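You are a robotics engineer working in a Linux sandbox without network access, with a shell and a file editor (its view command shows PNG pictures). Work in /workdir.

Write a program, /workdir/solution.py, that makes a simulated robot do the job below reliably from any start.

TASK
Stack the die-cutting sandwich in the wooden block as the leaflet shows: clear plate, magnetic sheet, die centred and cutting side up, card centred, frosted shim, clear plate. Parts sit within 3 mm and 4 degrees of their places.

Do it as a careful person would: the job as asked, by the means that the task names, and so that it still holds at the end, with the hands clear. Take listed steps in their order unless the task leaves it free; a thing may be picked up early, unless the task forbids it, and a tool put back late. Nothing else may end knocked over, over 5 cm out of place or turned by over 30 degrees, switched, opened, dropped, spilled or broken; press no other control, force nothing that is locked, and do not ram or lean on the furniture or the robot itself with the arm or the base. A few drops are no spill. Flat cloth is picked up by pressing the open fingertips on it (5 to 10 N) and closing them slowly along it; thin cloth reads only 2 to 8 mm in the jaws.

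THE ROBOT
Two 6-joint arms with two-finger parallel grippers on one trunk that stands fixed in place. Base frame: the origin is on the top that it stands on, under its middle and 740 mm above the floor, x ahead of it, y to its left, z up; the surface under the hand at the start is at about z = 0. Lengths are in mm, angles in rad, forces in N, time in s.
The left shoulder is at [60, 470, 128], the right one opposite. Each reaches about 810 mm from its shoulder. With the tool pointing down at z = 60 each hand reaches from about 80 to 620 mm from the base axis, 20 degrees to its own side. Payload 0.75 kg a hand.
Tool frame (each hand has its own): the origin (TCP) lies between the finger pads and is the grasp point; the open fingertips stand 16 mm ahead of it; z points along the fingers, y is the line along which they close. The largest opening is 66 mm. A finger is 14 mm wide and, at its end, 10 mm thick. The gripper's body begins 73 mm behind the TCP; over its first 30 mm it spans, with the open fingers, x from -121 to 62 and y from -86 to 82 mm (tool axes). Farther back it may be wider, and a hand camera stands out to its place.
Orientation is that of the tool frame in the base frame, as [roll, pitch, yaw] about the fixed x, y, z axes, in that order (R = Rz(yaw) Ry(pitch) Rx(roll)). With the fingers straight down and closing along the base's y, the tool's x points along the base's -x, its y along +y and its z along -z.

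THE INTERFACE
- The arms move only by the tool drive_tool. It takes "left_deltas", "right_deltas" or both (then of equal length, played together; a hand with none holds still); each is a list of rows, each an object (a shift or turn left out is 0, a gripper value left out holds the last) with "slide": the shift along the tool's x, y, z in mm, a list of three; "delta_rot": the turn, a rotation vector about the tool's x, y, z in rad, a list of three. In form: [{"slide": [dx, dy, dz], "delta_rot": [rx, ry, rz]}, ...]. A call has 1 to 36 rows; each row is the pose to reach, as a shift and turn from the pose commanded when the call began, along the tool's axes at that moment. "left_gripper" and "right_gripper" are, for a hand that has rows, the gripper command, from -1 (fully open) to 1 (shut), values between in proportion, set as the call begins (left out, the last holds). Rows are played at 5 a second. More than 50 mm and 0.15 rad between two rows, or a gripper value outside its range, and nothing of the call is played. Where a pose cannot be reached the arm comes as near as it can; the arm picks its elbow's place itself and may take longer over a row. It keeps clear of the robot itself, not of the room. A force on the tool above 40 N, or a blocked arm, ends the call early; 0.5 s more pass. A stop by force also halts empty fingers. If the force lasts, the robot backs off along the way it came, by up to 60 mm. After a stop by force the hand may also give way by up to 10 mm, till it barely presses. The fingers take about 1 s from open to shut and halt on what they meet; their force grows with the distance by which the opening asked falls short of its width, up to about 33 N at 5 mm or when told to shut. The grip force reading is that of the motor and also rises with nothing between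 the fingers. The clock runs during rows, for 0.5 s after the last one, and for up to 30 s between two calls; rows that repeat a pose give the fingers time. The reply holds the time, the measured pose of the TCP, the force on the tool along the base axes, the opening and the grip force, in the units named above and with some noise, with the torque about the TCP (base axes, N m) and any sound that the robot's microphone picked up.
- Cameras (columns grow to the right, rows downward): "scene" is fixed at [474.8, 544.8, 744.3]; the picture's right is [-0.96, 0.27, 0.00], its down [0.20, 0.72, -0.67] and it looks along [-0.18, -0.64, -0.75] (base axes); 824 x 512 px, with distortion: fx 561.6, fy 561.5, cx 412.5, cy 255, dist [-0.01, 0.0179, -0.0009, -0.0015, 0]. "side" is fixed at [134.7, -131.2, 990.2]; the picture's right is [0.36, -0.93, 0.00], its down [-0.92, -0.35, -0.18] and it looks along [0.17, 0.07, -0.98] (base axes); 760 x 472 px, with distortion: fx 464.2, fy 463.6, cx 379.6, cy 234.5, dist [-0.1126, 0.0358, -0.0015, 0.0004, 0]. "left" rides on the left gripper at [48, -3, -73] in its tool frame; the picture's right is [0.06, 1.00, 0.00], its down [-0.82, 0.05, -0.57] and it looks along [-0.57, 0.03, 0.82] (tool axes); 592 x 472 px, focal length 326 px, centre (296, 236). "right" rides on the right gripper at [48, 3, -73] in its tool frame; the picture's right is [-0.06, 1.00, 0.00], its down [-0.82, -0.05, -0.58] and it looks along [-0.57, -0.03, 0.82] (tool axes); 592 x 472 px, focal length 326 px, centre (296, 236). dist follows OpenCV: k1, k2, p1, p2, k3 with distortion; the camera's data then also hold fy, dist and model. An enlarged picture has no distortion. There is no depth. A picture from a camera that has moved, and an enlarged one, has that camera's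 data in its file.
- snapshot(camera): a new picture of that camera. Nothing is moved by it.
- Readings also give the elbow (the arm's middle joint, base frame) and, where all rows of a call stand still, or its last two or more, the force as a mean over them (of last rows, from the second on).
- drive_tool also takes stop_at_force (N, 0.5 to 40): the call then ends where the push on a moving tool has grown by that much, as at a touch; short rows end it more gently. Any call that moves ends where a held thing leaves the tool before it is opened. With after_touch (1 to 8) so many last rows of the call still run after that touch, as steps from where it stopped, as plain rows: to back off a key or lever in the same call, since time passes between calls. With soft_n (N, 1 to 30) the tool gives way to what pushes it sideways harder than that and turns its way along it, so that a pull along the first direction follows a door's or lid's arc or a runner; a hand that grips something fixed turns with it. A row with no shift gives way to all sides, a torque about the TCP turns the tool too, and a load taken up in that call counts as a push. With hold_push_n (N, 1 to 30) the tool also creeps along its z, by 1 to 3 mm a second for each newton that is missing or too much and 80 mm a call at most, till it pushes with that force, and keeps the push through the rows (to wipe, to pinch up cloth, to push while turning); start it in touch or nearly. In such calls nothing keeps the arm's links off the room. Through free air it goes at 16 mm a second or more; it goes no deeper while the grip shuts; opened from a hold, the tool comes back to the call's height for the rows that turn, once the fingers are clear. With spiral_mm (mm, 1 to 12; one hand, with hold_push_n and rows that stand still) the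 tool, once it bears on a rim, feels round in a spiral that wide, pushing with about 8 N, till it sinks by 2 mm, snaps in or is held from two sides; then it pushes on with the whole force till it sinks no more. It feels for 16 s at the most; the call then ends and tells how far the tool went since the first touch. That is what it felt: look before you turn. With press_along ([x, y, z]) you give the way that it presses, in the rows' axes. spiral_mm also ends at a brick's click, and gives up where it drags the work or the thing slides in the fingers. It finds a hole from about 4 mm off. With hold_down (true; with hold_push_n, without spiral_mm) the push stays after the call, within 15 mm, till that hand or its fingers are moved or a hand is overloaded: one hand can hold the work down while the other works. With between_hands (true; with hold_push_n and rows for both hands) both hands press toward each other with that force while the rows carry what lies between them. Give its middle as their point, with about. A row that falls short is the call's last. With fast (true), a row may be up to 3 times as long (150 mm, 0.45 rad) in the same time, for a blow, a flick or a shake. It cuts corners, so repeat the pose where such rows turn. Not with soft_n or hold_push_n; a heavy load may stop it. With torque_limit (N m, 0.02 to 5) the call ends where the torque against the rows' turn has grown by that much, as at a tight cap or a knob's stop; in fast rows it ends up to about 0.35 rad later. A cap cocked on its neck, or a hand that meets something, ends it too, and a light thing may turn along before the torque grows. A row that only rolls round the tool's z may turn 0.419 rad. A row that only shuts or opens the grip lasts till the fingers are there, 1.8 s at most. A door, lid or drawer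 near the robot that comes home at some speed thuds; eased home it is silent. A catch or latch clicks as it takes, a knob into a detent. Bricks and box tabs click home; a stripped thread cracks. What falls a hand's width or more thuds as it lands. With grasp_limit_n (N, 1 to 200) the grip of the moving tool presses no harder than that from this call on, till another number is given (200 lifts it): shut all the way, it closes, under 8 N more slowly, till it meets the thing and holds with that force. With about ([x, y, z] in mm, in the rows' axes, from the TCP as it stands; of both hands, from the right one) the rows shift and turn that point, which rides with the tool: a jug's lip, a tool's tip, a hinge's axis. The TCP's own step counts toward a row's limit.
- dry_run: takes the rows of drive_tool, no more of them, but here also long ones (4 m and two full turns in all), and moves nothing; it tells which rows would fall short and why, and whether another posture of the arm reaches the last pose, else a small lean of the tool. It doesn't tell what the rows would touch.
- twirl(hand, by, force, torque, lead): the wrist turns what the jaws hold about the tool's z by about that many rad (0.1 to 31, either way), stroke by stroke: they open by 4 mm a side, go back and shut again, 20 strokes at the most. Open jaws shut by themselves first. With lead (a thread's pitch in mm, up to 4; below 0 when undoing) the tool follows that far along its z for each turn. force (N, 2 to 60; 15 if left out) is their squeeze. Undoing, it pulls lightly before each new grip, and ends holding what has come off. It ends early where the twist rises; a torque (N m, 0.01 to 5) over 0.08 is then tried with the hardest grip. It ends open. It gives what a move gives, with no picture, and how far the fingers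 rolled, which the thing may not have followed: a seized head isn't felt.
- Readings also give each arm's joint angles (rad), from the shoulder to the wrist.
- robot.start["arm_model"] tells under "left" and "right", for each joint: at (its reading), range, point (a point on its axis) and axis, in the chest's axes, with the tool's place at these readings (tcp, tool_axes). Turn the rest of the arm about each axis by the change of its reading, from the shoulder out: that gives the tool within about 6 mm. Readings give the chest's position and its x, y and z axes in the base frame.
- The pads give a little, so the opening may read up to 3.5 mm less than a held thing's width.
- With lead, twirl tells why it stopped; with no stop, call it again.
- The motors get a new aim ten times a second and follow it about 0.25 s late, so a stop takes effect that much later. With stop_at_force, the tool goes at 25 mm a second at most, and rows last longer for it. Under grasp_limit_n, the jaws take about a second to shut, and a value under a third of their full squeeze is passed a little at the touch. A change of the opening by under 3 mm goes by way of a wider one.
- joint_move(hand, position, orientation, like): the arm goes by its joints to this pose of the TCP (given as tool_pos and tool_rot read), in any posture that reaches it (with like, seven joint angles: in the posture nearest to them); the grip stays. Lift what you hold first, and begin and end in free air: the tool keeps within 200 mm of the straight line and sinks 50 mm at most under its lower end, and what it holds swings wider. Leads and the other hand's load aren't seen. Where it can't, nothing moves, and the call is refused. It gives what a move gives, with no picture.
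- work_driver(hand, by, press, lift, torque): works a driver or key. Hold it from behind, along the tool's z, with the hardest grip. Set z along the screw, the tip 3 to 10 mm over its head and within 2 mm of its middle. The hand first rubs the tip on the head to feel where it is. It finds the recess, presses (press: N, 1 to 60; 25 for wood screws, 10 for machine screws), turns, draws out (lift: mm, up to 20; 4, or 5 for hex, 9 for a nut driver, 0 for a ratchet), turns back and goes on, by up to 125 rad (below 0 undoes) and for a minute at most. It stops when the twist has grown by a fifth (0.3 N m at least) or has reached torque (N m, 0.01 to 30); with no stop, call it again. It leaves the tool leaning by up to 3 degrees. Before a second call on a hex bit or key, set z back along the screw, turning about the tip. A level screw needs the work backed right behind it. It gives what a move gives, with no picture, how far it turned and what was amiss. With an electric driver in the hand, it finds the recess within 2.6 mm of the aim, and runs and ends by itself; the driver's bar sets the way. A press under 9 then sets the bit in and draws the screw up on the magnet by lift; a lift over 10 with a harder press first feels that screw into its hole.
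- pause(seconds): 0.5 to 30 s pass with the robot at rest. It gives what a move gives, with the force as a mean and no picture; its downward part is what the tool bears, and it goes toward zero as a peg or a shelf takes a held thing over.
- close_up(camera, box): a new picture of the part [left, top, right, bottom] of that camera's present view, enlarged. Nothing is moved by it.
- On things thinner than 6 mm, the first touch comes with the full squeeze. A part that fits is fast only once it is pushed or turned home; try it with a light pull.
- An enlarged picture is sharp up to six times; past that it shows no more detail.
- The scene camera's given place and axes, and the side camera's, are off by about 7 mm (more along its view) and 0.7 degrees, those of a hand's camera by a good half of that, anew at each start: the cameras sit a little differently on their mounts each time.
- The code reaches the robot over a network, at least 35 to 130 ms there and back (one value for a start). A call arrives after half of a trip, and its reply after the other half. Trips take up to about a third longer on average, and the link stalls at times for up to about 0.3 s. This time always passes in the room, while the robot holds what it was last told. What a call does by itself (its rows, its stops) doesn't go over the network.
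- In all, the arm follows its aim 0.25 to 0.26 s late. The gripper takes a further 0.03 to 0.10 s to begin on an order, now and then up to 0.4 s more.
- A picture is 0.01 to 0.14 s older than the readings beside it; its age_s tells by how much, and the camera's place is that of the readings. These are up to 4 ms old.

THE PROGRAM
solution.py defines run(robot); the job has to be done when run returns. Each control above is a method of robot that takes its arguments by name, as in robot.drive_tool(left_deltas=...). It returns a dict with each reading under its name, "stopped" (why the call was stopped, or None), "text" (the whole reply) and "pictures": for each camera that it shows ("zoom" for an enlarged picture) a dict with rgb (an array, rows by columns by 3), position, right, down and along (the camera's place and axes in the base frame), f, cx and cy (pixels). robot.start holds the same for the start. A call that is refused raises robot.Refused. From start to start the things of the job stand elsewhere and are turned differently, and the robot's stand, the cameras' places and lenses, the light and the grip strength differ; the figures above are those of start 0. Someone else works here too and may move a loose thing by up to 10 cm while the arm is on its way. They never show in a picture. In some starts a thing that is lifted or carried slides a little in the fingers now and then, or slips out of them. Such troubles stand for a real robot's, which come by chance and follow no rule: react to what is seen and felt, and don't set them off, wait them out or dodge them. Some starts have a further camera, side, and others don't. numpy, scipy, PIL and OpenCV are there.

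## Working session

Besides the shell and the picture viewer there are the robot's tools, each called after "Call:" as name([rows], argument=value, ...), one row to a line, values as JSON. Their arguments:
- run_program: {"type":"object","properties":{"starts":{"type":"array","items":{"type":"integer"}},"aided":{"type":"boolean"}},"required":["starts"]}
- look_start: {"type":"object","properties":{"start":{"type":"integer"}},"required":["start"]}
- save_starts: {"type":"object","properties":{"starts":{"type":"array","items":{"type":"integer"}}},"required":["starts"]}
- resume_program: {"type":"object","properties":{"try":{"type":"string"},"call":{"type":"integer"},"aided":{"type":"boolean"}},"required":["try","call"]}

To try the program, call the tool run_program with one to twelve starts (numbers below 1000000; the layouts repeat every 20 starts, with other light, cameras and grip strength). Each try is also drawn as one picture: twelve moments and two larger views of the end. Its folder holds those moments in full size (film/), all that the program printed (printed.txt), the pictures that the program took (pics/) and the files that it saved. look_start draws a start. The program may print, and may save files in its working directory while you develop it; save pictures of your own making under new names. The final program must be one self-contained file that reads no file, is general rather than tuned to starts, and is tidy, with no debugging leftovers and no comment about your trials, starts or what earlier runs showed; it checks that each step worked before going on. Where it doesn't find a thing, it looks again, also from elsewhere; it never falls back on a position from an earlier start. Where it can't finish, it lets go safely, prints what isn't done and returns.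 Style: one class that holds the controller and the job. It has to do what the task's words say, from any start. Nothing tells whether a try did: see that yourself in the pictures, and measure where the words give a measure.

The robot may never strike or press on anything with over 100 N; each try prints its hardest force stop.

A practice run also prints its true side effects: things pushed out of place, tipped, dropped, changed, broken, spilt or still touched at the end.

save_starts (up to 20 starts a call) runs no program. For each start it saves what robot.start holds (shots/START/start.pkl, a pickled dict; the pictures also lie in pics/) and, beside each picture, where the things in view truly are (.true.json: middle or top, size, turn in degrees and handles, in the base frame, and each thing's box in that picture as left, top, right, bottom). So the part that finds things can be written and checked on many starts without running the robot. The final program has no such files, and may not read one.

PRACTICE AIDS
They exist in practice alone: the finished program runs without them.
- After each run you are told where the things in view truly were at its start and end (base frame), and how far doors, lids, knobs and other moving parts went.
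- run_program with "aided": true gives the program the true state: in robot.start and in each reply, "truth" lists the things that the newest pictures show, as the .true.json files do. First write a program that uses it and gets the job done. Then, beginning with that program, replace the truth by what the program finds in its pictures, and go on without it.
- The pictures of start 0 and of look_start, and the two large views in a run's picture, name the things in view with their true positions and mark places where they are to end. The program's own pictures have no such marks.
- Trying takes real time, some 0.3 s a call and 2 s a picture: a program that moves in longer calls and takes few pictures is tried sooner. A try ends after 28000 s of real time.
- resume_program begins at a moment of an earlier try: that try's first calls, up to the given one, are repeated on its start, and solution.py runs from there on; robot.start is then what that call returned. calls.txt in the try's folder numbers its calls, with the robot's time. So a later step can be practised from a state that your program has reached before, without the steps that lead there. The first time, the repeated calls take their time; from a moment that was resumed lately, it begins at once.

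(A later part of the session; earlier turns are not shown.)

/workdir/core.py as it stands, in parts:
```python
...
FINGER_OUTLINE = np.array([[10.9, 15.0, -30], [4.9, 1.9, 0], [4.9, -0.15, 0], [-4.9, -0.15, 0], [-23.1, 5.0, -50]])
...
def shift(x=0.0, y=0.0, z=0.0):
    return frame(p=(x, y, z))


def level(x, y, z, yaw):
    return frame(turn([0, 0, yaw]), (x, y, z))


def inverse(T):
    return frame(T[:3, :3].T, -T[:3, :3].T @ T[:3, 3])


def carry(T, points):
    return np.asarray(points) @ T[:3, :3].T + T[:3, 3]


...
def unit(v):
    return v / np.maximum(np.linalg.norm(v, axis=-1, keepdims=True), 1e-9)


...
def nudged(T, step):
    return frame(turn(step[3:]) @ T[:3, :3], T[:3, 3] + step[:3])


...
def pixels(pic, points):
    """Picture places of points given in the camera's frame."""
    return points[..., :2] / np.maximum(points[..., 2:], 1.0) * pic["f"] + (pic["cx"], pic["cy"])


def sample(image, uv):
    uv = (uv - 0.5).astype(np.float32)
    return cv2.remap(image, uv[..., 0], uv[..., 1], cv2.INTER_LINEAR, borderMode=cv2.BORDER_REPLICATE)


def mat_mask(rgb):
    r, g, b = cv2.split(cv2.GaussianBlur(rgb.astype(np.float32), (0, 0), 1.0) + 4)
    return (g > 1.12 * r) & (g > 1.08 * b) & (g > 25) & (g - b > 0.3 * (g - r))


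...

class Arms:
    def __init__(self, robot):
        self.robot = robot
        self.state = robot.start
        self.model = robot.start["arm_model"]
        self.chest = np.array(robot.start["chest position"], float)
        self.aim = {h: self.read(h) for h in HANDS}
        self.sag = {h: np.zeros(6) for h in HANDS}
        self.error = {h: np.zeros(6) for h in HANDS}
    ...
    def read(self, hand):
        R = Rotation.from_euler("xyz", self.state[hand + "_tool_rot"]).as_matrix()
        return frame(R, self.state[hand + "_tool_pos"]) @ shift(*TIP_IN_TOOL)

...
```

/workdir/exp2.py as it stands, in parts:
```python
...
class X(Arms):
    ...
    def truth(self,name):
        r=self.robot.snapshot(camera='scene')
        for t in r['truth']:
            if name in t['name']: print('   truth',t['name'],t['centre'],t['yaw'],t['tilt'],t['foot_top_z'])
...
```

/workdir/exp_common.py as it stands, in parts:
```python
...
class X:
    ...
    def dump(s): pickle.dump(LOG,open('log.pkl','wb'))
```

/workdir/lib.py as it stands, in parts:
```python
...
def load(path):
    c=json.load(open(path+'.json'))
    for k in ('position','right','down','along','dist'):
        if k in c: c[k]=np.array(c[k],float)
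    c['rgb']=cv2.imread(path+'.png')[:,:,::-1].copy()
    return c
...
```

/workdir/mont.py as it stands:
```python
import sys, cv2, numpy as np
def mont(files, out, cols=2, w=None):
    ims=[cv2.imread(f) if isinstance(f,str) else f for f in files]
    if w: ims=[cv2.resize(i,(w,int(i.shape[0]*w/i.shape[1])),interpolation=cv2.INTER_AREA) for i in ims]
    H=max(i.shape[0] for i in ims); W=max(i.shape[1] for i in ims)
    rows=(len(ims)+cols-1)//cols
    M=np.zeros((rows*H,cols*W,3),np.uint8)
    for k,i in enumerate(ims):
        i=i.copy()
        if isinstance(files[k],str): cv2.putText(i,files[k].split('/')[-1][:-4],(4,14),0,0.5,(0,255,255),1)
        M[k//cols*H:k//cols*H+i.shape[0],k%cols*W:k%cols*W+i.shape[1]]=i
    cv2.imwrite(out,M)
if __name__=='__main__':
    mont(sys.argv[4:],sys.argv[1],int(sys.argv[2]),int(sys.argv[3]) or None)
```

```bash
cd /workdir && ls runs/006_start10 runs/006_start10/pics | head -40; cat runs/006_start10/printed.txt | grep -v settle | head -90
```

```text
runs/006_start10:
calls.txt
film
film.png
log.pkl
pics
printed.txt
solution.py

runs/006_start10/pics:
000_left.json
000_left.png
000_right.json
000_right.png
000_scene.json
000_scene.png
000_side.json
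000_side.png
008_right.json
008_right.png
016_right.json
016_right.png
020_right.json
020_right.png
021_zoom.json
021_zoom.png
024_right.json
024_right.png
026_right.json
026_right.png
035_right.json
035_right.png
042_right.json
042_right.png
043_zoom.json
043_zoom.png
047_right.json
047_right.png
048_scene.json
048_scene.png
left [ 0.99  1.54  1.14 -0.    0.01 -0.01]
right [-2.75  0.56 -3.75  0.01  0.   -0.  ]
time_s: 1.9
left_tool_pos: [326.9, 133.8, 270.4]
left_tool_rot: [3.121, -0.014, 3.138]
left_force: [-2.5, 3.6, -2.1]
left_ft_torque: [-0.12, -0.03, 0.01]
left_finger_gap: 66.1
left_gripper_force: 0.1
left_joint angles: [0.901, 0.291, 0.0, 1.037, 0.0, 1.838, 0.895]
left_elbow: [152.8, 360.3, 399.2]
r
time_s: 3.9
left_tool_pos: [250.7, 399.1, 217.7]
left_tool_rot: [3.134, -0.012, -3.141]
left_force: [2.7, -1.5, 2.2]
left_ft_torque: [0.04, 0.02, 0.07]
left_finger_gap: 66.1
left_gripper_force: 0.0
left_joint angles: [0.36, -0.506, 0.0, 2.082, -0.002, 1.58, 0.358]
left_elbow: [-26.0, 503.8, 417.3]
r
12 look plate hover True [-0.53  6.36 -0.76] [ 0.79 -2.45  5.2 ] tip [ 174.68 -154.25   23.36] gap 66.0 0.0
22 look plate down True [-0.35  6.09 -1.17] [ 0.83 -2.46  5.21] tip [ 174.71 -162.07    4.41] gap 66.0 0.1
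26 look plate shut True [-0.36  5.87 -0.93] [ 0.73 -2.39  5.29] tip [ 175.21 -159.03    5.41] gap 55.7 5.8
29 look plate lifted True [ 0.6   6.09 -0.97] [ 0.83 -2.54  4.87] tip [ 172.64 -165.97   56.34] gap 55.7 5.2
32 look plate over True [-1.67  7.68 -1.88] [ 0.96 -2.61  3.82] tip [205.06  46.36  57.09] gap 55.7 5.6
42 look plate over2 True [-1.67  7.51 -2.  ] [ 0.89 -2.66  3.88] tip [206.16  48.39  43.79] gap 55.7 5.3
49 look plate seated True [-1.42  7.32 -1.81] [ 0.91 -2.84  3.99] tip [206.02  50.05  28.63] gap 55.7 5.4
53 look plate left True [-1.63  7.4  -1.93] [ 0.95 -2.64  3.75] tip [203.56  46.96  58.64] gap 63.5 0.1
   truth narrow cutting plate [195.0, 280.0, 19.0] -90.0 0 [17.0, 20.0]
   truth narrow cutting plate [225.0, 69.0, 37.0] -90.0 0 [35.0, 38.0]
60 look magnet hover True [ 0.63  4.03 -1.58] [ 0.06 -2.6   5.  ] tip [ 304.76 -162.92   22.63] gap 63.5 0.0
66 look magnet down True [ 0.52  4.61 -0.88] [ 0.09 -2.72  4.99] tip [ 306.2  -157.82   12.42] gap 63.5 0.0
75 look magnet shut True [ 0.42  4.47 -0.99] [ 0.04 -2.64  5.08] tip [ 304.78 -160.51    5.53] gap 55.5 8.8
77 look magnet lifted True [ 0.89  4.25 -1.33] [ 0.07 -2.76  4.78] tip [ 301.49 -164.84   51.73] gap 55.5 8.8
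80 look magnet over True [-1.82  7.26 -2.01] [ 0.9  -2.7   3.83] tip [204.77  48.59  58.2 ] gap 55.5 8.3
89 look magnet over2 True [-1.5   7.39 -1.87] [ 0.8  -2.67  3.92] tip [208.15  51.5   48.98] gap 55.5 8.4
103 look magnet seated True [-1.73  7.14 -1.57] [ 0.83 -2.76  4.07] tip [206.02  50.12  32.07] gap 55.5 8.5
107 look magnet left True [-1.86  7.34 -2.15] [ 0.9  -2.67  3.72] tip [201.37  47.03  58.62] gap 64.3 0.0
   truth narrow magnetic sheet [226.0, 71.0, 44.0] -90.0 4 [38.0, 50.0]
121 look die hover True [-1.48  0.8  -0.09] [-1.5   1.61 -0.33] tip [323.9  113.41  21.93] gap 54.0 0.0
133 look die down True [-1.35  0.99  0.48] [-1.52  1.68 -0.29] tip [324.57 110.72   9.43] gap 54.0 0.1
144 look die shut True [-1.17  1.03  0.51] [-1.51  1.68 -0.28] tip [326.37 107.18   8.46] gap 41.2 5.3
146 look die lifted True [-1.9   0.46  0.63] [-1.57  1.83 -0.54] tip [320.7  115.43  51.55] gap 41.2 5.3
149 look die over True [-2.19  1.22  0.6 ] [-0.96  2.09 -0.5 ] tip [205.21  54.39  56.69] gap 41.2 5.9
157 look die over2 True [-1.93  1.23  0.82] [-0.94  1.98 -0.49] tip [203.08  50.14  47.78] gap 41.2 5.1
172 look die seated True [-1.74  1.47  0.54] [-0.9   1.94 -0.36] tip [204.8   47.48  32.84] gap 0.0 16.4
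177 look die left True [-2.3   1.36  0.9 ] [-1.06  2.07 -0.52] tip [204.68  52.48  60.84] gap 49.7 0.1
   truth snowflake die [232.0, 76.0, 40.0] -97.0 0 [39.0, 41.0]
183 look card hover True [-1.14  1.05  0.38] [-1.41  1.88 -0.84] tip [326.17   1.75  30.71] gap 63.9 0.1
194 look card down True [-1.02  1.27  0.57] [-1.32  1.85 -0.68] tip [325.66   4.05   5.63] gap 63.9 0.1
200 look card shut True [-1.15  1.05  0.64] [-1.47  1.95 -0.73] tip [326.3    5.15   5.83] gap 51.7 3.5
202 look card lifted True [-1.17  0.92  0.86] [-1.46  2.03 -1.  ] tip [324.3    6.98  55.72] gap 51.7 3.4
205 look card over True [-2.    1.16  0.41] [-0.98  2.16 -0.54] tip [205.99  49.86  64.62] gap 51.7 3.8
213 look card over2 True [-2.02  1.31  0.53] [-0.94  2.03 -0.41] tip [204.41  49.3   48.38] gap 51.7 3.3
227 look card seated True [-1.86  1.46  0.59] [-0.91  1.98 -0.31] tip [205.01  48.39  31.74] gap 51.7 3.2
232 look card left True [-2.45  1.22  0.46] [-0.96  2.11 -0.56] tip [205.09  54.03  61.39] gap 59.6 0.0
   truth card panel [225.0, 68.0, 42.0] -90.0 0 [41.0, 42.0]
239 look shim hover True [-1.76 -0.17 -0.18] [-1.62  1.09 -0.05] tip [306.53 254.39  28.42] gap 65.8 0.1
247 look shim down True [-1.59  0.12  0.15] [-1.61  1.08  0.14] tip [301.88 260.09   4.83] gap 65.8 0.0
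257 look shim shut True [-1.55  0.24  0.19] [-1.58  1.08  0.1 ] tip [304.94 260.28   5.56] gap 55.2 8.3
260 look shim lifted True [-2.1  -0.77 -0.12] [-1.77  1.17 -0.31] tip [301.92 261.66  62.59] gap 55.2 8.4
263 look shim over True [-2.12  0.95  0.61] [-1.04  2.17 -0.57] tip [206.9   54.37  71.42] gap 55.2 8.4
273 look shim over2 True [-2.43  1.57  0.32] [-0.91  2.17 -0.34] tip [203.83  50.16  47.69] gap 55.2 7.9
287 look shim seated True [-1.73  1.43  0.92] [-0.96  1.91 -0.34] tip [205.08  49.96  31.47] gap 55.5 6.4
291 look shim left True [-2.31  1.36  0.67] [-0.99  2.13 -0.53] tip [204.67  52.85  60.4 ] gap 63.5 0.1
   truth narrow frosted shim [225.0, 70.0, 43.0] -90.0 0 [42.0, 43.0]
298 look plate hover True [-3.12  0.17 -0.29] [-1.13  1.52  0.01] tip [175.6  254.7   29.03] gap 63.5 0.1
308 look plate down True [-2.97  0.62  0.16] [-1.1   1.43  0.25] tip [174.91 259.15   6.71] gap 63.5 0.0
319 look plate shut True [-2.75  0.26  0.13] [-1.17  1.38  0.24] tip [174.23 259.03   5.97] gap 55.8 8.8
322 look plate lifted True [-3.6  -0.47 -0.37] [-1.35  1.68 -0.28] tip [173.33 262.54  65.82] gap 55.8 8.5
325 look plate over True [-2.    0.94  0.83] [-1.02  2.15 -0.57] tip [207.01  55.59  71.43] gap 55.8 8.7
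334 look plate over2 True [-1.81  1.19  0.73] [-1.05  2.03 -0.5 ] tip [203.74  50.15  47.88] gap 55.8 9.1
345 look plate seated True [-1.87  1.51  0.65] [-0.91  2.01 -0.34] tip [203.76  50.15  33.82] gap 55.3 9.0
350 look plate left True [-2.19  1.31  0.6 ] [-0.98  2.13 -0.58] tip [202.86  52.22  61.03] gap 63.6 0.0
   truth narrow cutting plate [224.0, 71.0, 46.0] -90.0 3 [40.0, 51.0]
   truth narrow cutting plate [224.0, 70.0, 37.0] -90.0 0 [35.0, 38.0]
```

```bash
cd /workdir && cat > an20.py <<'E'
import json,pickle,numpy as np
ALL={}
for s in range(20):
    T={}
    for cam in ('scene','side','left','right'):
        try: th=json.load(open(f'shots/{s}/pics/000_{cam}.true.json'))['things']
        except: continue
        for t in th: T[(t['name'],tuple(t['centre']))]=t
    out=f"{s:2d} "
    for t in sorted(T.values(),key=lambda t:(t['name'],t['centre'][1])):
        p=t['centre']
        out+=f" {t['name'].split()[-1][:3]} {p[0]:4.0f},{p[1]:4.0f},{t['yaw']:4.0f}"
    print(out); ALL[s]=list(T.values())
pickle.dump(ALL,open('tmp/truth.pkl','wb'))
st=pickle.load(open('shots/0/start.pkl','rb'))
print(st.keys()); print(st['arm_model'])
E
python an20.py
```

```text
 0  pan  441, -75, -89 boa  366, -31, -89 blo  299, -50, -13 pla  294,-242, -89 pla  288, 178, -89 shi  418, 180, -89 she  424,-240, -89 lea  638, -42, -89 die  440,  30, -89
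 1  pan  312,  28, -95 boa  242,  79, -95 blo  166, 103, -26 pla  149,-124, -95 pla  185, 295, -95 shi  315, 283, -95 she  278,-135, -95 lea  539, 180, -91 die  322, 132, -95
 2  pan  293, -64, -89 blo  181, -30,  87 pla  144,-230, -89 pla  140, 190, -89 shi  270, 191, -89 she  274,-229, -89 die  292,  41, -89
 3  pan  334,   1, -88 boa  257,  43, -88 blo  175,  16,  93 pla  191,-170, -88 pla  174, 249, -88 shi  304, 255, -88 she  320,-165, -88 lea  537,  70, -90 die  330, 105, -88
 4  pan  429,  12, -92 boa  355,  59, -92 blo  262,  98, -19 pla  275,-149, -92 pla  286, 271, -92 shi  416, 267, -92 she  404,-152, -92 lea  641,  72, -92 die  432, 117, -92
 5  pan  344,  27, -91 boa  269,  73, -91 blo  202,  20,-174 pla  192,-136, -91 pla  197, 284, -91 shi  327, 283, -91 she  322,-137, -91 lea  537,  70, -90 die  345, 132, -91
 6  pan  345,  25, -90 boa  270,  70, -90 blo  221,  56,  78 pla  195,-140, -90 pla  195, 280, -90 shi  325, 280, -90 she  325,-140, -90 lea  537,  70, -90 die  345, 130, -90
 7  pan  334, -45, -90 boa  259,   0, -90 blo  221,  19, -99 pla  186,-211, -90 pla  182, 209, -90 shi  312, 210, -90 she  316,-210, -90 lea  535,  11, -87 die  333,  60, -90
 8  pan  345,  25, -90 boa  270,  70, -90 blo  200,  84,  58 pla  195,-140, -90 pla  195, 280, -90 shi  325, 280, -90 she  325,-140, -90 lea  542, 142, -88 die  345, 130, -90
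 9  pan  345,  25, -90 boa  270,  70, -90 blo  201,  49, 171 pla  195,-140, -90 pla  195, 280, -90 shi  325, 280, -90 she  325,-140, -90 lea  538,  56, -89 die  345, 130, -90
10  pan  345,  25, -90 boa  270,  70, -90 blo  225,  70, -90 pla  195,-140, -90 pla  195, 280, -90 shi  325, 280, -90 she  325,-140, -90 lea  544,  53, -89 die  345, 130, -90
11  pan  340,  24, -92 boa  266,  72, -92 blo  221,  73, -92 pla  185,-136, -92 pla  197, 284, -92 shi  327, 280, -92 she  315,-140, -92 lea  541,  61, -90 die  343, 129, -92
12  pan  339,  18, -92 boa  265,  65, -92 blo  220,  66, -92 pla  185,-143, -92 pla  196, 277, -92 shi  326, 273, -92 she  314,-147, -92 lea  537,  70, -90 die  342, 123, -92
13  pan  405, -14, -96 boa  335,  38, -96 blo  263,  64, 134 pla  238,-163, -96 pla  282, 255, -96 shi  411, 242, -96 she  368,-176, -96 lea  634,  21, -89 die  415,  90, -96
14  pan  394, -41, -90 boa  319,   4, -90 blo  274,   5, -90 pla  243,-205, -90 pla  245, 215, -90 shi  375, 214, -90 she  373,-206, -90 lea  595, -21, -90 die  394,  64, -90
15  pan  344,  18, -90 boa  269,  64, -90 blo  224,  64, -90 pla  193,-146, -90 pla  196, 274, -90 shi  326, 273, -90 she  323,-147, -90 lea  545,  59, -91 die  345, 123, -90
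16  pan  341,  24, -88 boa  264,  67, -88 blo  220,  66, -88 pla  196,-145, -88 pla  183, 275, -88 shi  313, 279, -88 she  326,-141, -88 lea  540,  38, -91 die  338, 129, -88
17  pan  431, -27, -91 boa  356,  19, -91 blo  269,  40, -81 pla  279,-190, -91 pla  284, 230, -91 shi  414, 228, -91 she  409,-192, -91 lea  641,  34, -89 die  432,  78, -91
18  pan  345,  25, -90 boa  270,  70, -90 blo  225,  70, -90 pla  195,-140, -90 pla  195, 280, -90 shi  325, 280, -90 she  325,-140, -90 lea  541,  96, -91 die  345, 130, -90
19  pan  425,   1, -90 boa  350,  46, -90 blo  225,  38,  76 pla  275,-164, -90 pla  274, 256, -90 shi  404, 256, -90 she  405,-164, -90 lea  632,  66, -92 die  425, 106, -90
dict_keys(['stopped', 'text', 'time_s', 'left_tool_pos', 'left_tool_rot', 'left_force', 'left_ft_torque', 'left_finger_gap', 'left_gripper_force', 'left_joint angles', 'left_elbow', 'right_tool_pos', 'right_tool_rot', 'right_force', 'right_ft_torque', 'right_finger_gap', 'right_gripper_force', 'right_joint angles', 'right_elbow', 'chest position', 'chest axes', 'pictures', 'arm_model'])
{'left': {'at': [1.11369, 0.72606, 0.0, 0.45693, 0.0014, 1.98269, 1.10584], 'range': [[-3.05433, 3.05433], [-1.81514, 1.22173], [0.0, 0.0], [0.03491, 3.10669], [-3.05433, 3.05433], [-1.8326, 2.19911], [-3.05433, 3.05433]], 'point': [[60.0, 470.0, -48.0], [60.0, 470.0, 0.0], [60.0, 470.0, 0.0], [167.6, 251.3, 184.8], [249.3, 85.1, 260.4], [290.1, 2.1, 298.2], [288.9, 4.3, 193.5]], 'axis': [[0.0, 0.0, -1.0], [0.8974, 0.4413, 0.0], [0.0, 0.0, 0.0], [0.8974, 0.4413, 0.0], [-0.4085, 0.8308, -0.378], [0.8976, 0.4408, -0.0013], [0.0119, -0.0212, 0.9997]], 'slides': [False, False, False, False, False, False, False], 'tcp': [287.8, 6.3, 98.5], 'tool_axes': [[-0.9999, 0.0076, 0.0112], [0.0078, 0.9997, 0.0211], [-0.0111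, 0.0212, -0.9997]]}, 'right': {'at': [0.85434, -0.07051, 0.0, 1.3165, 0.0007, 1.91358, 0.84945], 'range': [[-3.05433, 3.05433], [-1.81514, 1.22173], [0.0, 0.0], [0.03491, 3.10669], [-3.05433, 3.05433], [-1.8326, 2.19911], [-3.05433, 3.05433]], 'point': [[60.0, -470.0, -48.0], [60.0, -470.0, 0.0], [60.0, -470.0, 0.0], [85.1, -441.2, 303.5], [209.6, -298.2, 367.3], [271.8, -226.8, 399.2], [270.6, -228.1, 294.5]], 'axis': [[0.0, 0.0, 1.0], [-0.7541, 0.6568, 0.0], [0.0, 0.0, 0.0], [-0.7541, 0.6568, 0.0], [0.6224, 0.7147, 0.3192], [-0.7542, 0.6566, 0.0006], [-0.0122, -0.0131, -0.9998]], 'slides': [False, False, False, False, False, False, False], 'tcp': [269.5, -229.4, 199.5], 'tool_axes': [[-0.9999, -0.0042, 0.0115], [-0.0044, 0.9999, -0.0131], [-0.0114, -0.0131, -0.9998]]}}
```

```bash
cd /workdir && python - <<'E'
import pickle, numpy as np
from mont import mont
L=pickle.load(open('runs/006_start10/log.pkl','rb'))
mont([L[j]['rgb'][:,:,::-1].copy() for j in (2,12,22,32,42,52,6,16,26,36,46,56)],'tmp/j1.png',4,480)
E
```

```text
(no output)
```

View /workdir/tmp/j1.png

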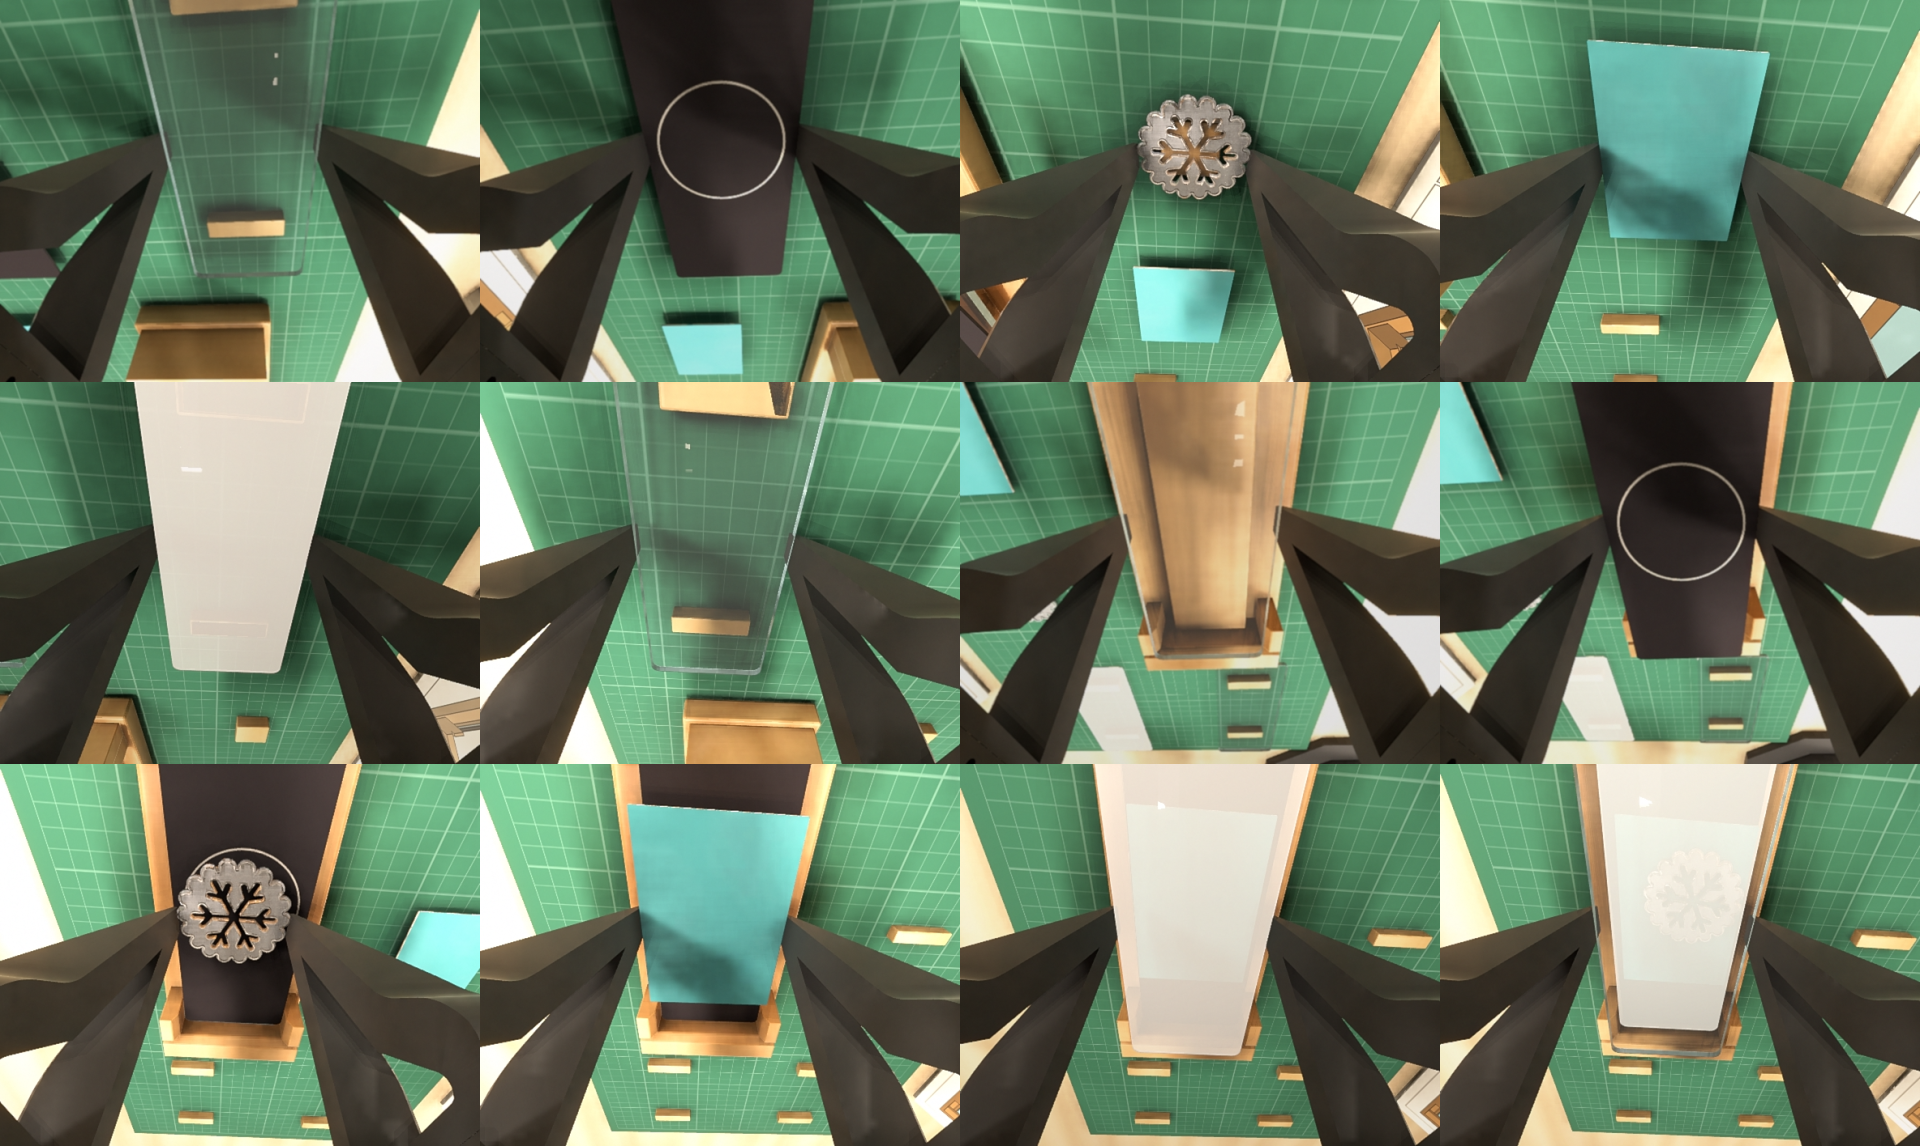

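```bash
cd /workdir && python - <<'E'
s=open('core.py').read()
open('geo.py','w').write(s[:s.index('class Arms:')].rstrip()+'\n')
E
cat > vis.py <<'E'


SIZE = {"plate": (152, 56, 3), "magnet": (152, 56, 1), "die": (42, 42, 2), "card": (76, 52, 1), "shim": (152, 56, 1),
        "block": (190, 84, 43)}
BLOCK_BOXES = [((-95, -42, 0), (95, 42, 16)), ((-76, -21, 16), (76, 21, 26)),
               ((76.8, -37.8, 16), (90.8, 37.8, 43)), ((61, 28.8, 16), (76.8, 37.8, 43))]
BLOCK_EDGES = [((63, 37.8, 43), (89, 37.8, 43)), ((90.8, 1, 43), (90.8, 36, 43)), ((63, 31.8, 43), (78, 31.8, 43)),
               ((79.8, 1, 43), (79.8, 30, 43)), ((61, 33, 43), (61, 37, 43)), ((2, 42, 16), (92, 42, 16)),
               ((95, 1, 16), (95, 39, 16)), ((2, 42, 0), (92, 42, 0)), ((95, 1, 0), (95, 39, 0)),
               ((2, 21, 26), (72, 21, 26)), ((61, 37.8, 20), (61, 37.8, 41)), ((90.8, 37.8, 20), (90.8, 37.8, 41))]
MIRRORS = np.array([(1, 1, 1), (-1, 1, 1), (1, -1, 1), (-1, -1, 1)])


def boxes(kind, pose, margin=0.0):
    """The solid parts of a thing, each as the pose of its middle and its half size."""
    if kind == "block":
        corners = {tuple(np.sort(np.array(box) * m, axis=0).ravel()) for box in BLOCK_BOXES for m in MIRRORS}
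        corners = [np.reshape(c, (2, 3)) for c in corners]
    else:
        corners = [np.array([(-0.5, -0.5, 0), (0.5, 0.5, 1)]) * SIZE[kind]]
    return [(pose @ shift(*c.mean(0)), (c[1] - c[0]) / 2 + margin) for c in corners]


def outline(kind, eye):
    """Points on the edges of a thing as seen from eye (its own frame), with the edges' directions."""
    length, width, height = SIZE[kind]
    if kind == "die":
        a = np.linspace(0, 2 * np.pi, 100, endpoint=False)
        return np.c_[20.3 * np.cos(a), 20.3 * np.sin(a), np.full(100, 1.0)], np.c_[-np.sin(a), np.cos(a), 0 * a]
    u, v = length / 2, width / 2
    lines = [((1, v, height), (u - 6, v, height), 3.0), ((u, v - 6, height), (u, 0.75, height), 1.5)]
    if kind == "block":
        lines = [(a, b, 4.0 if b[0] - a[0] > 50 else 2.0) for a, b in BLOCK_EDGES]
    points, runs = [], []
    for (a, b, pitch), m in itertools.product(lines, MIRRORS):
        way = np.subtract(b, a)
        points.append(np.linspace(a, b, int(np.linalg.norm(way) / pitch) + 1) * m)
        runs.append(np.tile(-unit(way) * m * m.prod(), (len(points[-1]), 1)))
    points, runs = np.vstack(points), np.vstack(runs)
    if kind != "block":
        points[(np.cross(runs, (0, 0, 1)) * (eye - points)).sum(1) > 0, 2] = 0
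    return points, runs


def in_sight(pic, points, solids=()):
    """Which points lie in the picture, hidden neither by the solids nor by the fingers."""
    seen = carry(inverse(pic["pose"]), points)
    uv = pixels(pic, seen)
    clear = (seen[:, 2] > 20) & (uv > 3).all(1) & (uv < np.subtract(pic["rgb"].shape[1::-1], 3)).all(1)
    for pose, half in solids:
        eye, ends = carry(inverse(pose), pic["pose"][:3, 3]), carry(inverse(pose), points)
        way = ends - eye + 1e-9
        a, b = (-half - eye) / way, (half - eye) / way
        clear &= np.minimum(a, b).max(1) >= np.minimum(np.maximum(a, b).min(1), 1)
    for side in (-1, 1) if "mount" in pic else ():
        rim = carry(inverse(pic["mount"]), (FINGER_OUTLINE + (0, pic["gap"] / 2, 0)) * (1, side, 1))
        walls = side * unit(np.cross(rim[[0, 2, 3]], rim[[1, 3, 4]]))
        clear &= (unit(seen) @ walls.T).max(1) > 0.015
    return clear


def tones(pic):
    """Lightness, redness and blueness of each pixel, as logarithms relative to the mat's colour."""
    if "tones" not in pic:
        mat = mat_mask(pic["rgb"])
        usual = np.median(pic["rgb"][mat], axis=0) if mat.sum() > 500 else np.array([60, 125, 85])
        r, g, b = cv2.split(np.log((cv2.GaussianBlur(pic["rgb"].astype(np.float32), (0, 0), 0.8) + 3) / np.float32(usual + 3)))
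        pic["tones"] = cv2.merge([g, r - g, b - g])
    return pic["tones"]


def likeness(kind, tone):
    """How much, from 0 to 1, these tones look like a thing of this kind."""
    light, red, blue = np.moveaxis(tone, -1, 0)

    def ramp(value, none, full):
        return np.clip((value - none) / (full - none), 0, 1)

    if kind == "block":
        return ramp(red - blue, 0.25, 0.8) * ramp(red, 0.2, 0.45)
    if kind == "card":
        return ramp(blue - 0.5 * red, 0.08, 0.2) * ramp(red, 0.45, 0.25) * ramp(light, -0.7, -0.3)
    if kind == "magnet":
        return ramp(red, 0.15, 0.4) * ramp(light, -0.2, -0.55) * ramp(blue, -0.05, 0.1)
    if kind == "plate":
        return ramp(red + blue, -0.1, 0.4)
    return ramp(red, 0.15, 0.35) * ramp(blue, -0.02, 0.1) * ramp(light, *((-0.3, 0.1) if kind == "shim" else (-0.8, -0.4)))


def edge_strength(pic, kind, uv, normal, offsets):
    """How much of an edge of this kind of thing lies at each offset (pixels, outward) from each place."""
    def across(image, gap):
        places = [uv[:, None] + normal[:, None] * (offsets + side * gap)[:, None] for side in (-1, 1)]
        along = np.c_[-normal[:, 1], normal[:, 0]][:, None]
        return [sum(sample(image, p + k * along) for k in (-1.5, 0, 1.5)) / 3 for p in places]

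    if "soft" not in pic:
        pic["soft"] = cv2.GaussianBlur(pic["rgb"].astype(np.float32), (0, 0), 0.8)
    inner, outer = across(tones(pic), 2.5)
    if kind == "plate":
        wood = np.clip((outer[..., 1] - 0.25) / 0.2, 0, 1)
        inner, outer = across(tones(pic), 1.2)
        step = inner - outer
        return np.maximum((1 - wood) * (step[..., 1] + step[..., 2]) + wood * (step[..., 2] - step[..., 1]), 0) / 0.08
    belongs = 1.0 if kind == "block" else 0.15 + 0.85 * likeness(kind, inner)
    shade = (np.exp(inner[..., 0]) + np.exp(outer[..., 0])) ** 0.5
    inner, outer = across(pic["soft"], 1.0)
    return belongs * np.linalg.norm(inner - outer, axis=-1) / 22


def fit(pics, kind, pose, reach, solids=(), seek=True):
    """The pose, within reach (shift and turn along the thing's own axes), at which its edges meet the pictures' best,
    and the share of the edges in sight that do so."""
    reach = np.array(reach, float)
    free = np.nonzero(reach)[0]
    rng = np.random.default_rng(0)

    def placed(step):
        return pose @ nudged(np.eye(4), step)

    def observe(step, span, pitch):
        rows, T = [], placed(step)
        for pic in pics:
            view = inverse(pic["pose"]) @ T
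            points, runs = outline(kind, inverse(view)[:3, 3])
            keep = in_sight(pic, carry(T, points), list(solids) + (boxes(kind, T, -0.3) if kind == "block" else []))
            points, runs = points[keep], runs[keep]
            uv = pixels(pic, carry(view, points))
            t = unit(pixels(pic, carry(view, points + 0.1 * runs)) - uv)
            normal = np.c_[-t[:, 1], t[:, 0]]
            J = np.array([((pixels(pic, carry(inverse(pic["pose"]) @ placed(step + 1e-4 * e), points)) - uv) * normal).sum(1) / 1e-4
                          for e in np.eye(6)[free]]).T
            if keep.any():
                rows.append((edge_strength(pic, kind, uv, normal, np.arange(-span, span + 0.01, pitch)), J, np.abs(runs[:, 1]) > 0.7))
        return [np.concatenate(column) for column in zip(*rows)] if sum(len(row[1]) for row in rows) >= 20 else None

    step = np.zeros(6)
    for share in (1.0, 0.25) if seek else ():
        seen = observe(step, 90, 1.0)
        if seen is None:
            return pose, 0.0
        strength, J, _ = seen
        strength = np.tanh(strength / 1.5)
        tries = rng.uniform(-1, 1, (12000, len(free))) * reach[free] * share
        for blur, scatter in ((2.0, 0.1), (1.2, 0.04), (0.6, 0.015), (0.3, 0.0)):
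            table = cv2.GaussianBlur(strength, (0, 1), blur)
            at = np.clip(np.rint(tries @ J.T).astype(int) + 90, 0, 180)
            score = table[np.arange(len(J)), at].mean(1) - 0.02 * (((tries + step[free]) / reach[free]) ** 2).mean(1)
            best = tries[np.argsort(-score)[:150]]
            tries = np.vstack([best, np.repeat(best, 20, 0) + rng.normal(0, scatter, (3000, len(free))) * reach[free] * share])
        step[free] += best[0]
    rough = 3.0 if kind == "die" else 1.0
    prior = np.diag(reach[free] ** -2.0)
    for span in np.array((3.0, 2.5, 2.0, 2.0)) * rough:
        seen = observe(step, span, 0.125)
        if seen is None:
            return pose, 0.0
        strength, J, is_end = seen
        miss, peak = strength.argmax(1) * 0.125 - span, np.tanh(strength.max(1) / 1.5)
        peak[np.abs(miss) > span - 0.1] = 0
        change = np.zeros(len(free))
        for _ in range(5):
            w = peak ** 2 / (1 + ((miss - J @ change) / (0.3 * span)) ** 2) ** 2
            change = np.linalg.solve(J.T @ (J * w[:, None]) + prior, J.T @ (w * miss) - prior @ step[free])
        step[free] += change
    met = (peak > 0.3) & (np.abs(miss - J @ change) < 1.2 * rough)
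    return placed(step), min(met[group].sum() / max(group.sum(), 12) for group in (is_end, ~is_end))
E
cat > dev.py <<'E'
import pickle,sys,time
exec(open('/workdir/geo.py').read()+open('/workdir/vis.py').read())
np.set_printoptions(precision=2,suppress=True,linewidth=220)
from mont import mont
def draw(pic,kind,T,solids=(),scale=2,img=None,col=(0,0,255)):
    if img is None: img=cv2.resize(pic['rgb'][:,:,::-1],None,fx=scale,fy=scale,interpolation=cv2.INTER_CUBIC)
    view=inverse(pic['pose'])@T; P,_=outline(kind,inverse(view)[:3,3])
    k=in_sight(pic,carry(T,P),list(solids)+(boxes(kind,T,-0.3) if kind=='block' else []))
    for u,v in pixels(pic,carry(view,P[k])): cv2.circle(img,(int(u*scale*16-8),int(v*scale*16-8)),18,col,-1,cv2.LINE_AA,4)
    return img
def rel(A,B):
    D=inverse(A)@B; return np.r_[D[:3,3],np.degrees(Rotation.from_matrix(D[:3,:3]).as_rotvec())]
E
cat > t1.py <<'E'
from dev import *
L=pickle.load(open('runs/006_start10/log.pkl','rb'))
K=[('plate',195,-140),('magnet',325,-140),('die',345,130),('card',345,25),('shim',325,280),('plate',195,280)]
rng=np.random.default_rng(1); ims=[]
B=level(205,50,0,-np.pi/2)
for k,(kind,x,y) in enumerate(K):
    T=level(x-20,y-20,8,-np.pi/2)
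    for j in (0,1,2):
        p=L[10*k+j]; G=T@level(*rng.uniform(-7,7,2),0,rng.uniform(-.06,.06)*(kind!='die')); t=time.time()
        F,q=fit([p],kind,G,(10,10,0,0,0,0.09*(kind!='die'))); print(kind,j,rel(T,F),'q %.2f t %.2f'%(q,time.time()-t))
        if j==0: ims.append(draw(p,kind,F))
    held=inverse(p['pose'])@F
    for j in (5,6,7,9):
        p=L[10*k+j]; G=B@level(*rng.uniform(-7,7,2),0,rng.uniform(-.06,.06)); t=time.time()
        S=boxes(kind,p['pose']@held,1.0) if j<9 else []
        F,q=fit([p],'block',G,(10,10,0,0,0,0.09),S); print('    block',j,rel(B,F),'q %.2f t %.2f'%(q,time.time()-t))
mont(ims,'tmp/j1.png',3,660)
E
python t1.py
```

```text
plate 0 [ 0.13 -0.06  0.    0.    0.    0.09] q 0.51 t 0.27
plate 1 [-0.01  0.02  0.    0.    0.    0.09] q 0.61 t 0.22
plate 2 [-0.74 -0.05  0.    0.    0.    0.1 ] q 0.48 t 0.20
    block 5 [-0.1   0.19  0.    0.    0.   -0.02] q 0.42 t 0.18
    block 6 [-0.44  0.58  0.    0.    0.    0.24] q 0.83 t 0.29
    block 7 [0.63 0.61 0.   0.   0.   0.32] q 0.79 t 0.37
    block 9 [ 0.58 -0.06  0.    0.    0.   -0.17] q 0.77 t 0.38
magnet 0 [ 0.11  0.12  0.    0.    0.   -0.02] q 0.97 t 0.14
magnet 1 [ 0.12  0.11  0.    0.    0.   -0.02] q 0.96 t 0.16
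magnet 2 [-1.07 -0.14  0.    0.    0.   -0.08] q 0.98 t 0.16
    block 5 [0.27 0.28 0.   0.   0.   0.1 ] q 0.25 t 0.15
    block 6 [0.85 0.64 0.   0.   0.   0.24] q 0.83 t 0.16
    block 7 [0.49 0.64 0.   0.   0.   0.34] q 0.81 t 0.27
    block 9 [ 0.52 -0.    0.    0.    0.   -0.17] q 0.58 t 0.31
die 0 [-0.24  0.04  0.    0.    0.    0.  ] q 0.92 t 0.14
die 1 [-0.19  0.08  0.    0.    0.    0.  ] q 0.96 t 0.12
die 2 [-0.    1.81  0.    0.    0.    0.  ] q 0.90 t 0.12
    block 5 [ 1.16  0.61  0.    0.    0.   -0.18] q 0.61 t 0.27
    block 6 [ 1.    0.57  0.    0.    0.   -0.23] q 0.58 t 0.28
    block 7 [0.9  0.91 0.   0.   0.   0.09] q 0.35 t 0.17
    block 9 [ 0.4  -0.01  0.    0.    0.    0.3 ] q 0.55 t 0.37
card 0 [-0.23  0.02  0.    0.    0.   -0.01] q 1.00 t 0.13
card 1 [-0.25  0.02  0.    0.    0.    0.02] q 1.00 t 0.12
card 2 [0.28 1.25 0.   0.   0.   0.01] q 0.96 t 0.11
    block 5 [0.78 0.06 0.   0.   0.   0.26] q 0.72 t 0.23
    block 6 [ 0.77  0.76  0.    0.    0.   -0.13] q 0.74 t 0.26
    block 7 [ 0.71  0.82  0.    0.    0.   -0.23] q 0.72 t 0.25
    block 9 [0.32 0.06 0.   0.   0.   0.31] q 0.52 t 0.35
shim 0 [-0.07  0.07  0.    0.    0.   -0.01] q 1.00 t 0.15
shim 1 [-0.11  0.05  0.    0.    0.    0.03] q 1.00 t 0.15
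shim 2 [-0.13 -0.03  0.    0.    0.    0.04] q 1.00 t 0.13
    block 5 [-6.92 -3.33  0.    0.    0.   -0.54] q 0.00 t 0.04
    block 6 [0.8  0.02 0.   0.   0.   0.38] q 0.93 t 0.20
    block 7 [0.82 0.12 0.   0.   0.   0.12] q 0.62 t 0.22
    block 9 [0.43 0.09 0.   0.   0.   0.18] q 0.54 t 0.31
plate 0 [ 0.11  0.06  0.    0.    0.   -0.23] q 0.91 t 0.13
plate 1 [0.1  0.26 0.   0.   0.   0.  ] q 0.97 t 0.13
plate 2 [ 0.61 -0.55  0.    0.    0.    0.04] q 0.99 t 0.12
    block 5 [ 2.77 -5.2   0.    0.    0.   -0.85] q 0.00 t 0.05
    block 6 [ 0.53 -1.15  0.    0.    0.    1.07] q 0.67 t 0.12
    block 7 [ 0.25 -0.9   0.    0.    0.    0.63] q 0.71 t 0.22
    block 9 [-0.65 -1.39  0.    0.    0.    0.15] q 0.54 t 0.30
```

```bash
cd /workdir && cat > t2.py <<'E'
from dev import *
L=pickle.load(open('runs/006_start10/log.pkl','rb'))
B=level(205,50,0,-np.pi/2); ims=[]
for j in (9,25,6,47):
    p=L[j]; im=draw(p,'block',B,scale=4)
    u,v=pixels(p,carry(inverse(p['pose'])@B,np.array([[75,0,30],[-75,0,30.]]))).T
    i=np.argmax(v); u,v=int(u[i]*4),int(v[i]*4)
    ims.append(im[v-330:v+230,u-450:u+450])
mont(ims,'tmp/j1.png',2)
E
python t2.py
```

```text
(no output)
```

View /workdir/tmp/j1.png

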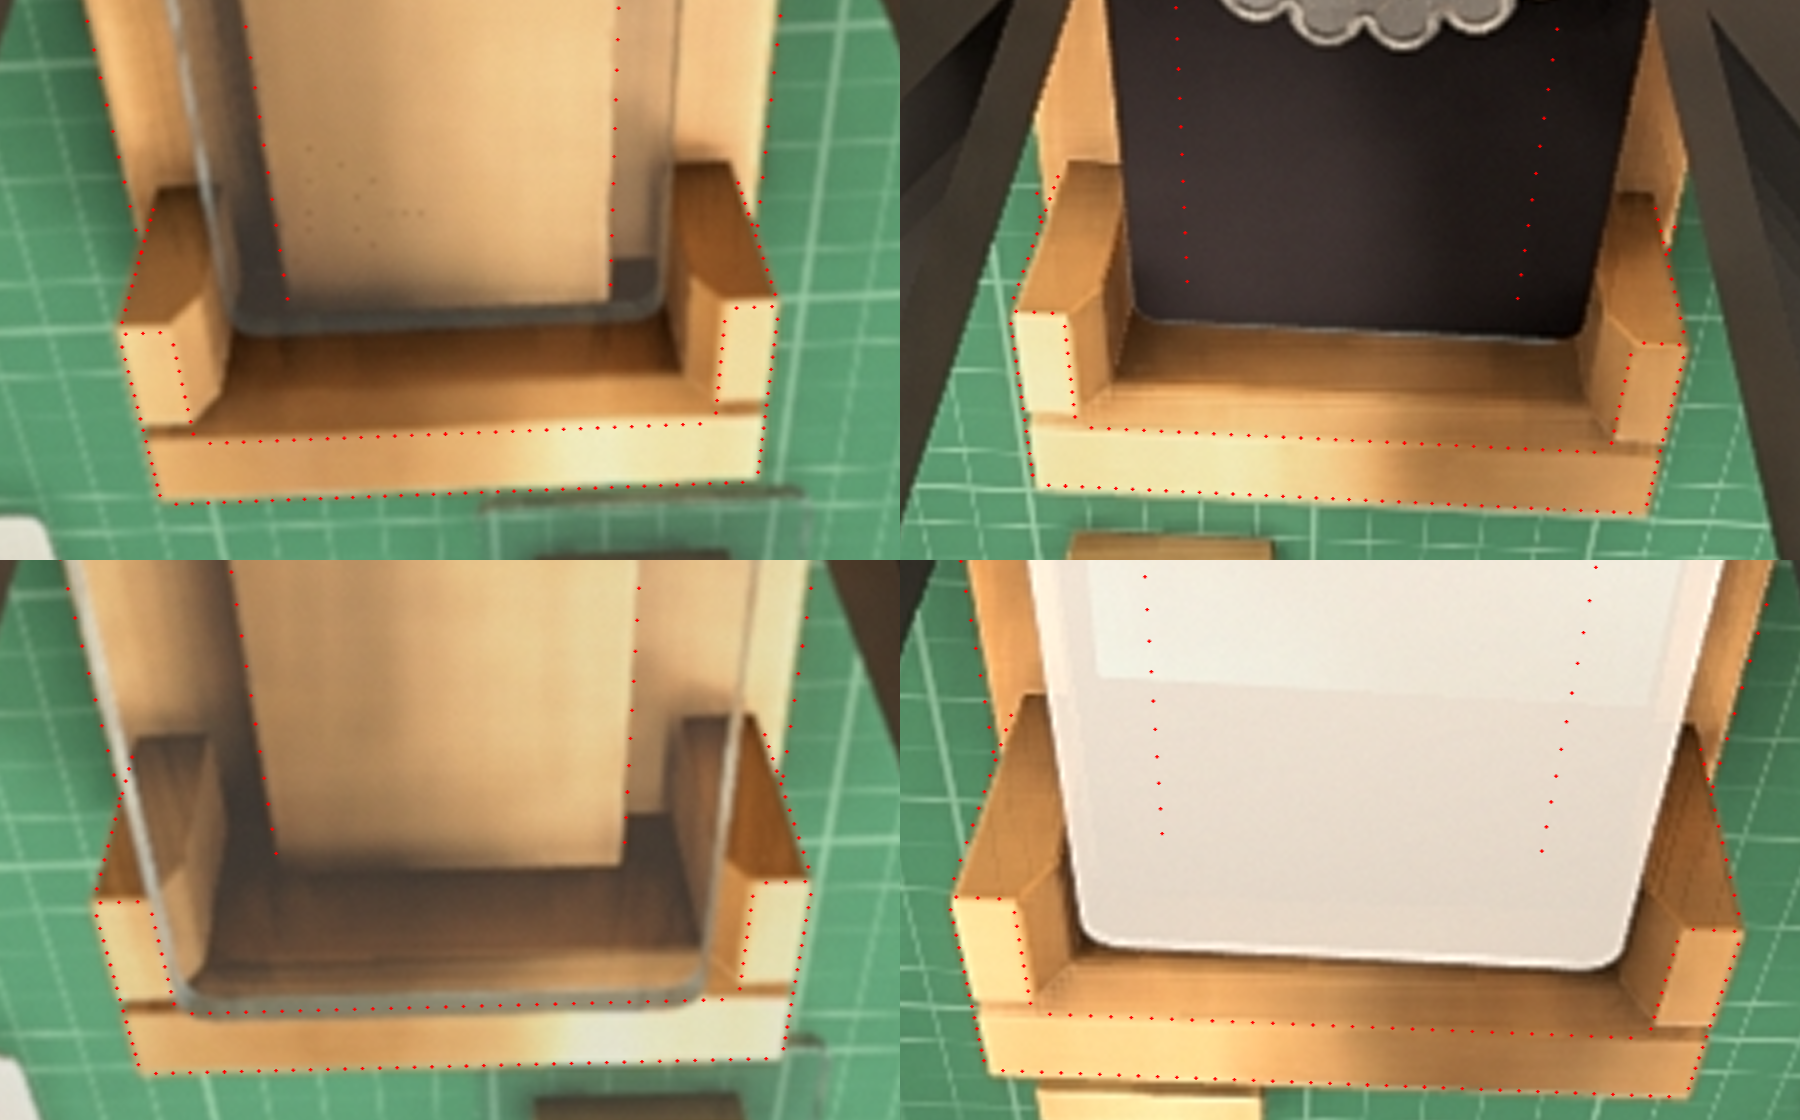

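```bash
cd /workdir && cat > t3.py <<'E'
from dev import *
L=pickle.load(open('runs/006_start10/log.pkl','rb'))
B=level(205,50,0,-np.pi/2)
p=L[6]
ims=[]
for j,(u0,v0) in ((6,(150,20)),(6,(340,20)),(26,(150,20)),(26,(370,20)),(0,(0,0)),(2,(140,340))):
    p=L[j]; im=draw(p,'block',B,scale=5)
    if j==0: u0,v0=150,340
    ims.append(im[v0*5:v0*5+640,u0*5:u0*5+(600 if j>2 else 1200)])
mont([np.hstack(ims[:2]),np.hstack(ims[2:4]),ims[4],ims[5]],'tmp/j1.png',2,950)
E
python t3.py; ls runs/004_start10/pics runs/005_start18/pics | tr '\n' ' '; ls runs/004_start10 runs/005_start18
```

```text
runs/004_start10/pics: 000_left.json 000_left.png 000_right.json 000_right.png 000_scene.json 000_scene.png 000_side.json 000_side.png 004_left.json 004_left.png 006_left.json 006_left.png 008_left.json 008_left.png 011_left.json 011_left.png 014_left.json 014_left.png 016_left.json 016_left.png 019_left.json 019_left.png 021_left.json 021_left.png 024_left.json 024_left.png 026_left.json 026_left.png 027_zoom.json 027_zoom.png 029_left.json 029_left.png 032_left.json 032_left.png 034_left.json 034_left.png 035_zoom.json 035_zoom.png 038_zoom.json 038_zoom.png 044_left.json 044_left.png 048_left.json 048_left.png 053_left.json 053_left.png 057_left.json 057_left.png 064_left.json 064_left.png 071_left.json 071_left.png 076_left.json 076_left.png 081_left.json 081_left.png 085_left.json 085_left.png 090_left.json 090_left.png 097_left.json 097_left.png 104_left.json 104_left.png 108_left.json 108_left.png 113_left.json 113_left.png 118_left.json 118_left.png 122_left.json 122_left.png 129_left.json 129_left.png 136_left.json 136_left.png  runs/005_start18/pics: 000_left.json 000_left.png 000_right.json 000_right.png 000_scene.json 000_scene.png 000_side.json 000_side.png 004_right.json 004_right.png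 006_right.json 006_right.png 008_right.json 008_right.png 011_right.json 011_right.png 017_left.json 017_left.png 018_zoom.json 018_zoom.png 023_left.json 023_left.png 024_zoom.json 024_zoom.png 029_left.json 029_left.png 030_zoom.json 030_zoom.png 035_left.json 035_left.png 036_zoom.json 036_zoom.png 041_left.json 041_left.png 042_zoom.json 042_zoom.png 047_left.json 047_left.png 048_zoom.json 048_zoom.png 053_left.json 053_left.png 054_zoom.json 054_zoom.png 059_left.json 059_left.png 060_zoom.json 060_zoom.png 062_left.json 062_left.png 063_zoom.json 063_zoom.png 068_left.json 068_left.png 070_left.json 070_left.png 073_left.json 073_left.png 075_left.json 075_left.png runs/004_start10:
calls.txt
film
film.png
log.pkl
pics
printed.txt
solution.py

runs/005_start18:
calls.txt
film
film.png
log.pkl
pics
printed.txt
solution.py
```

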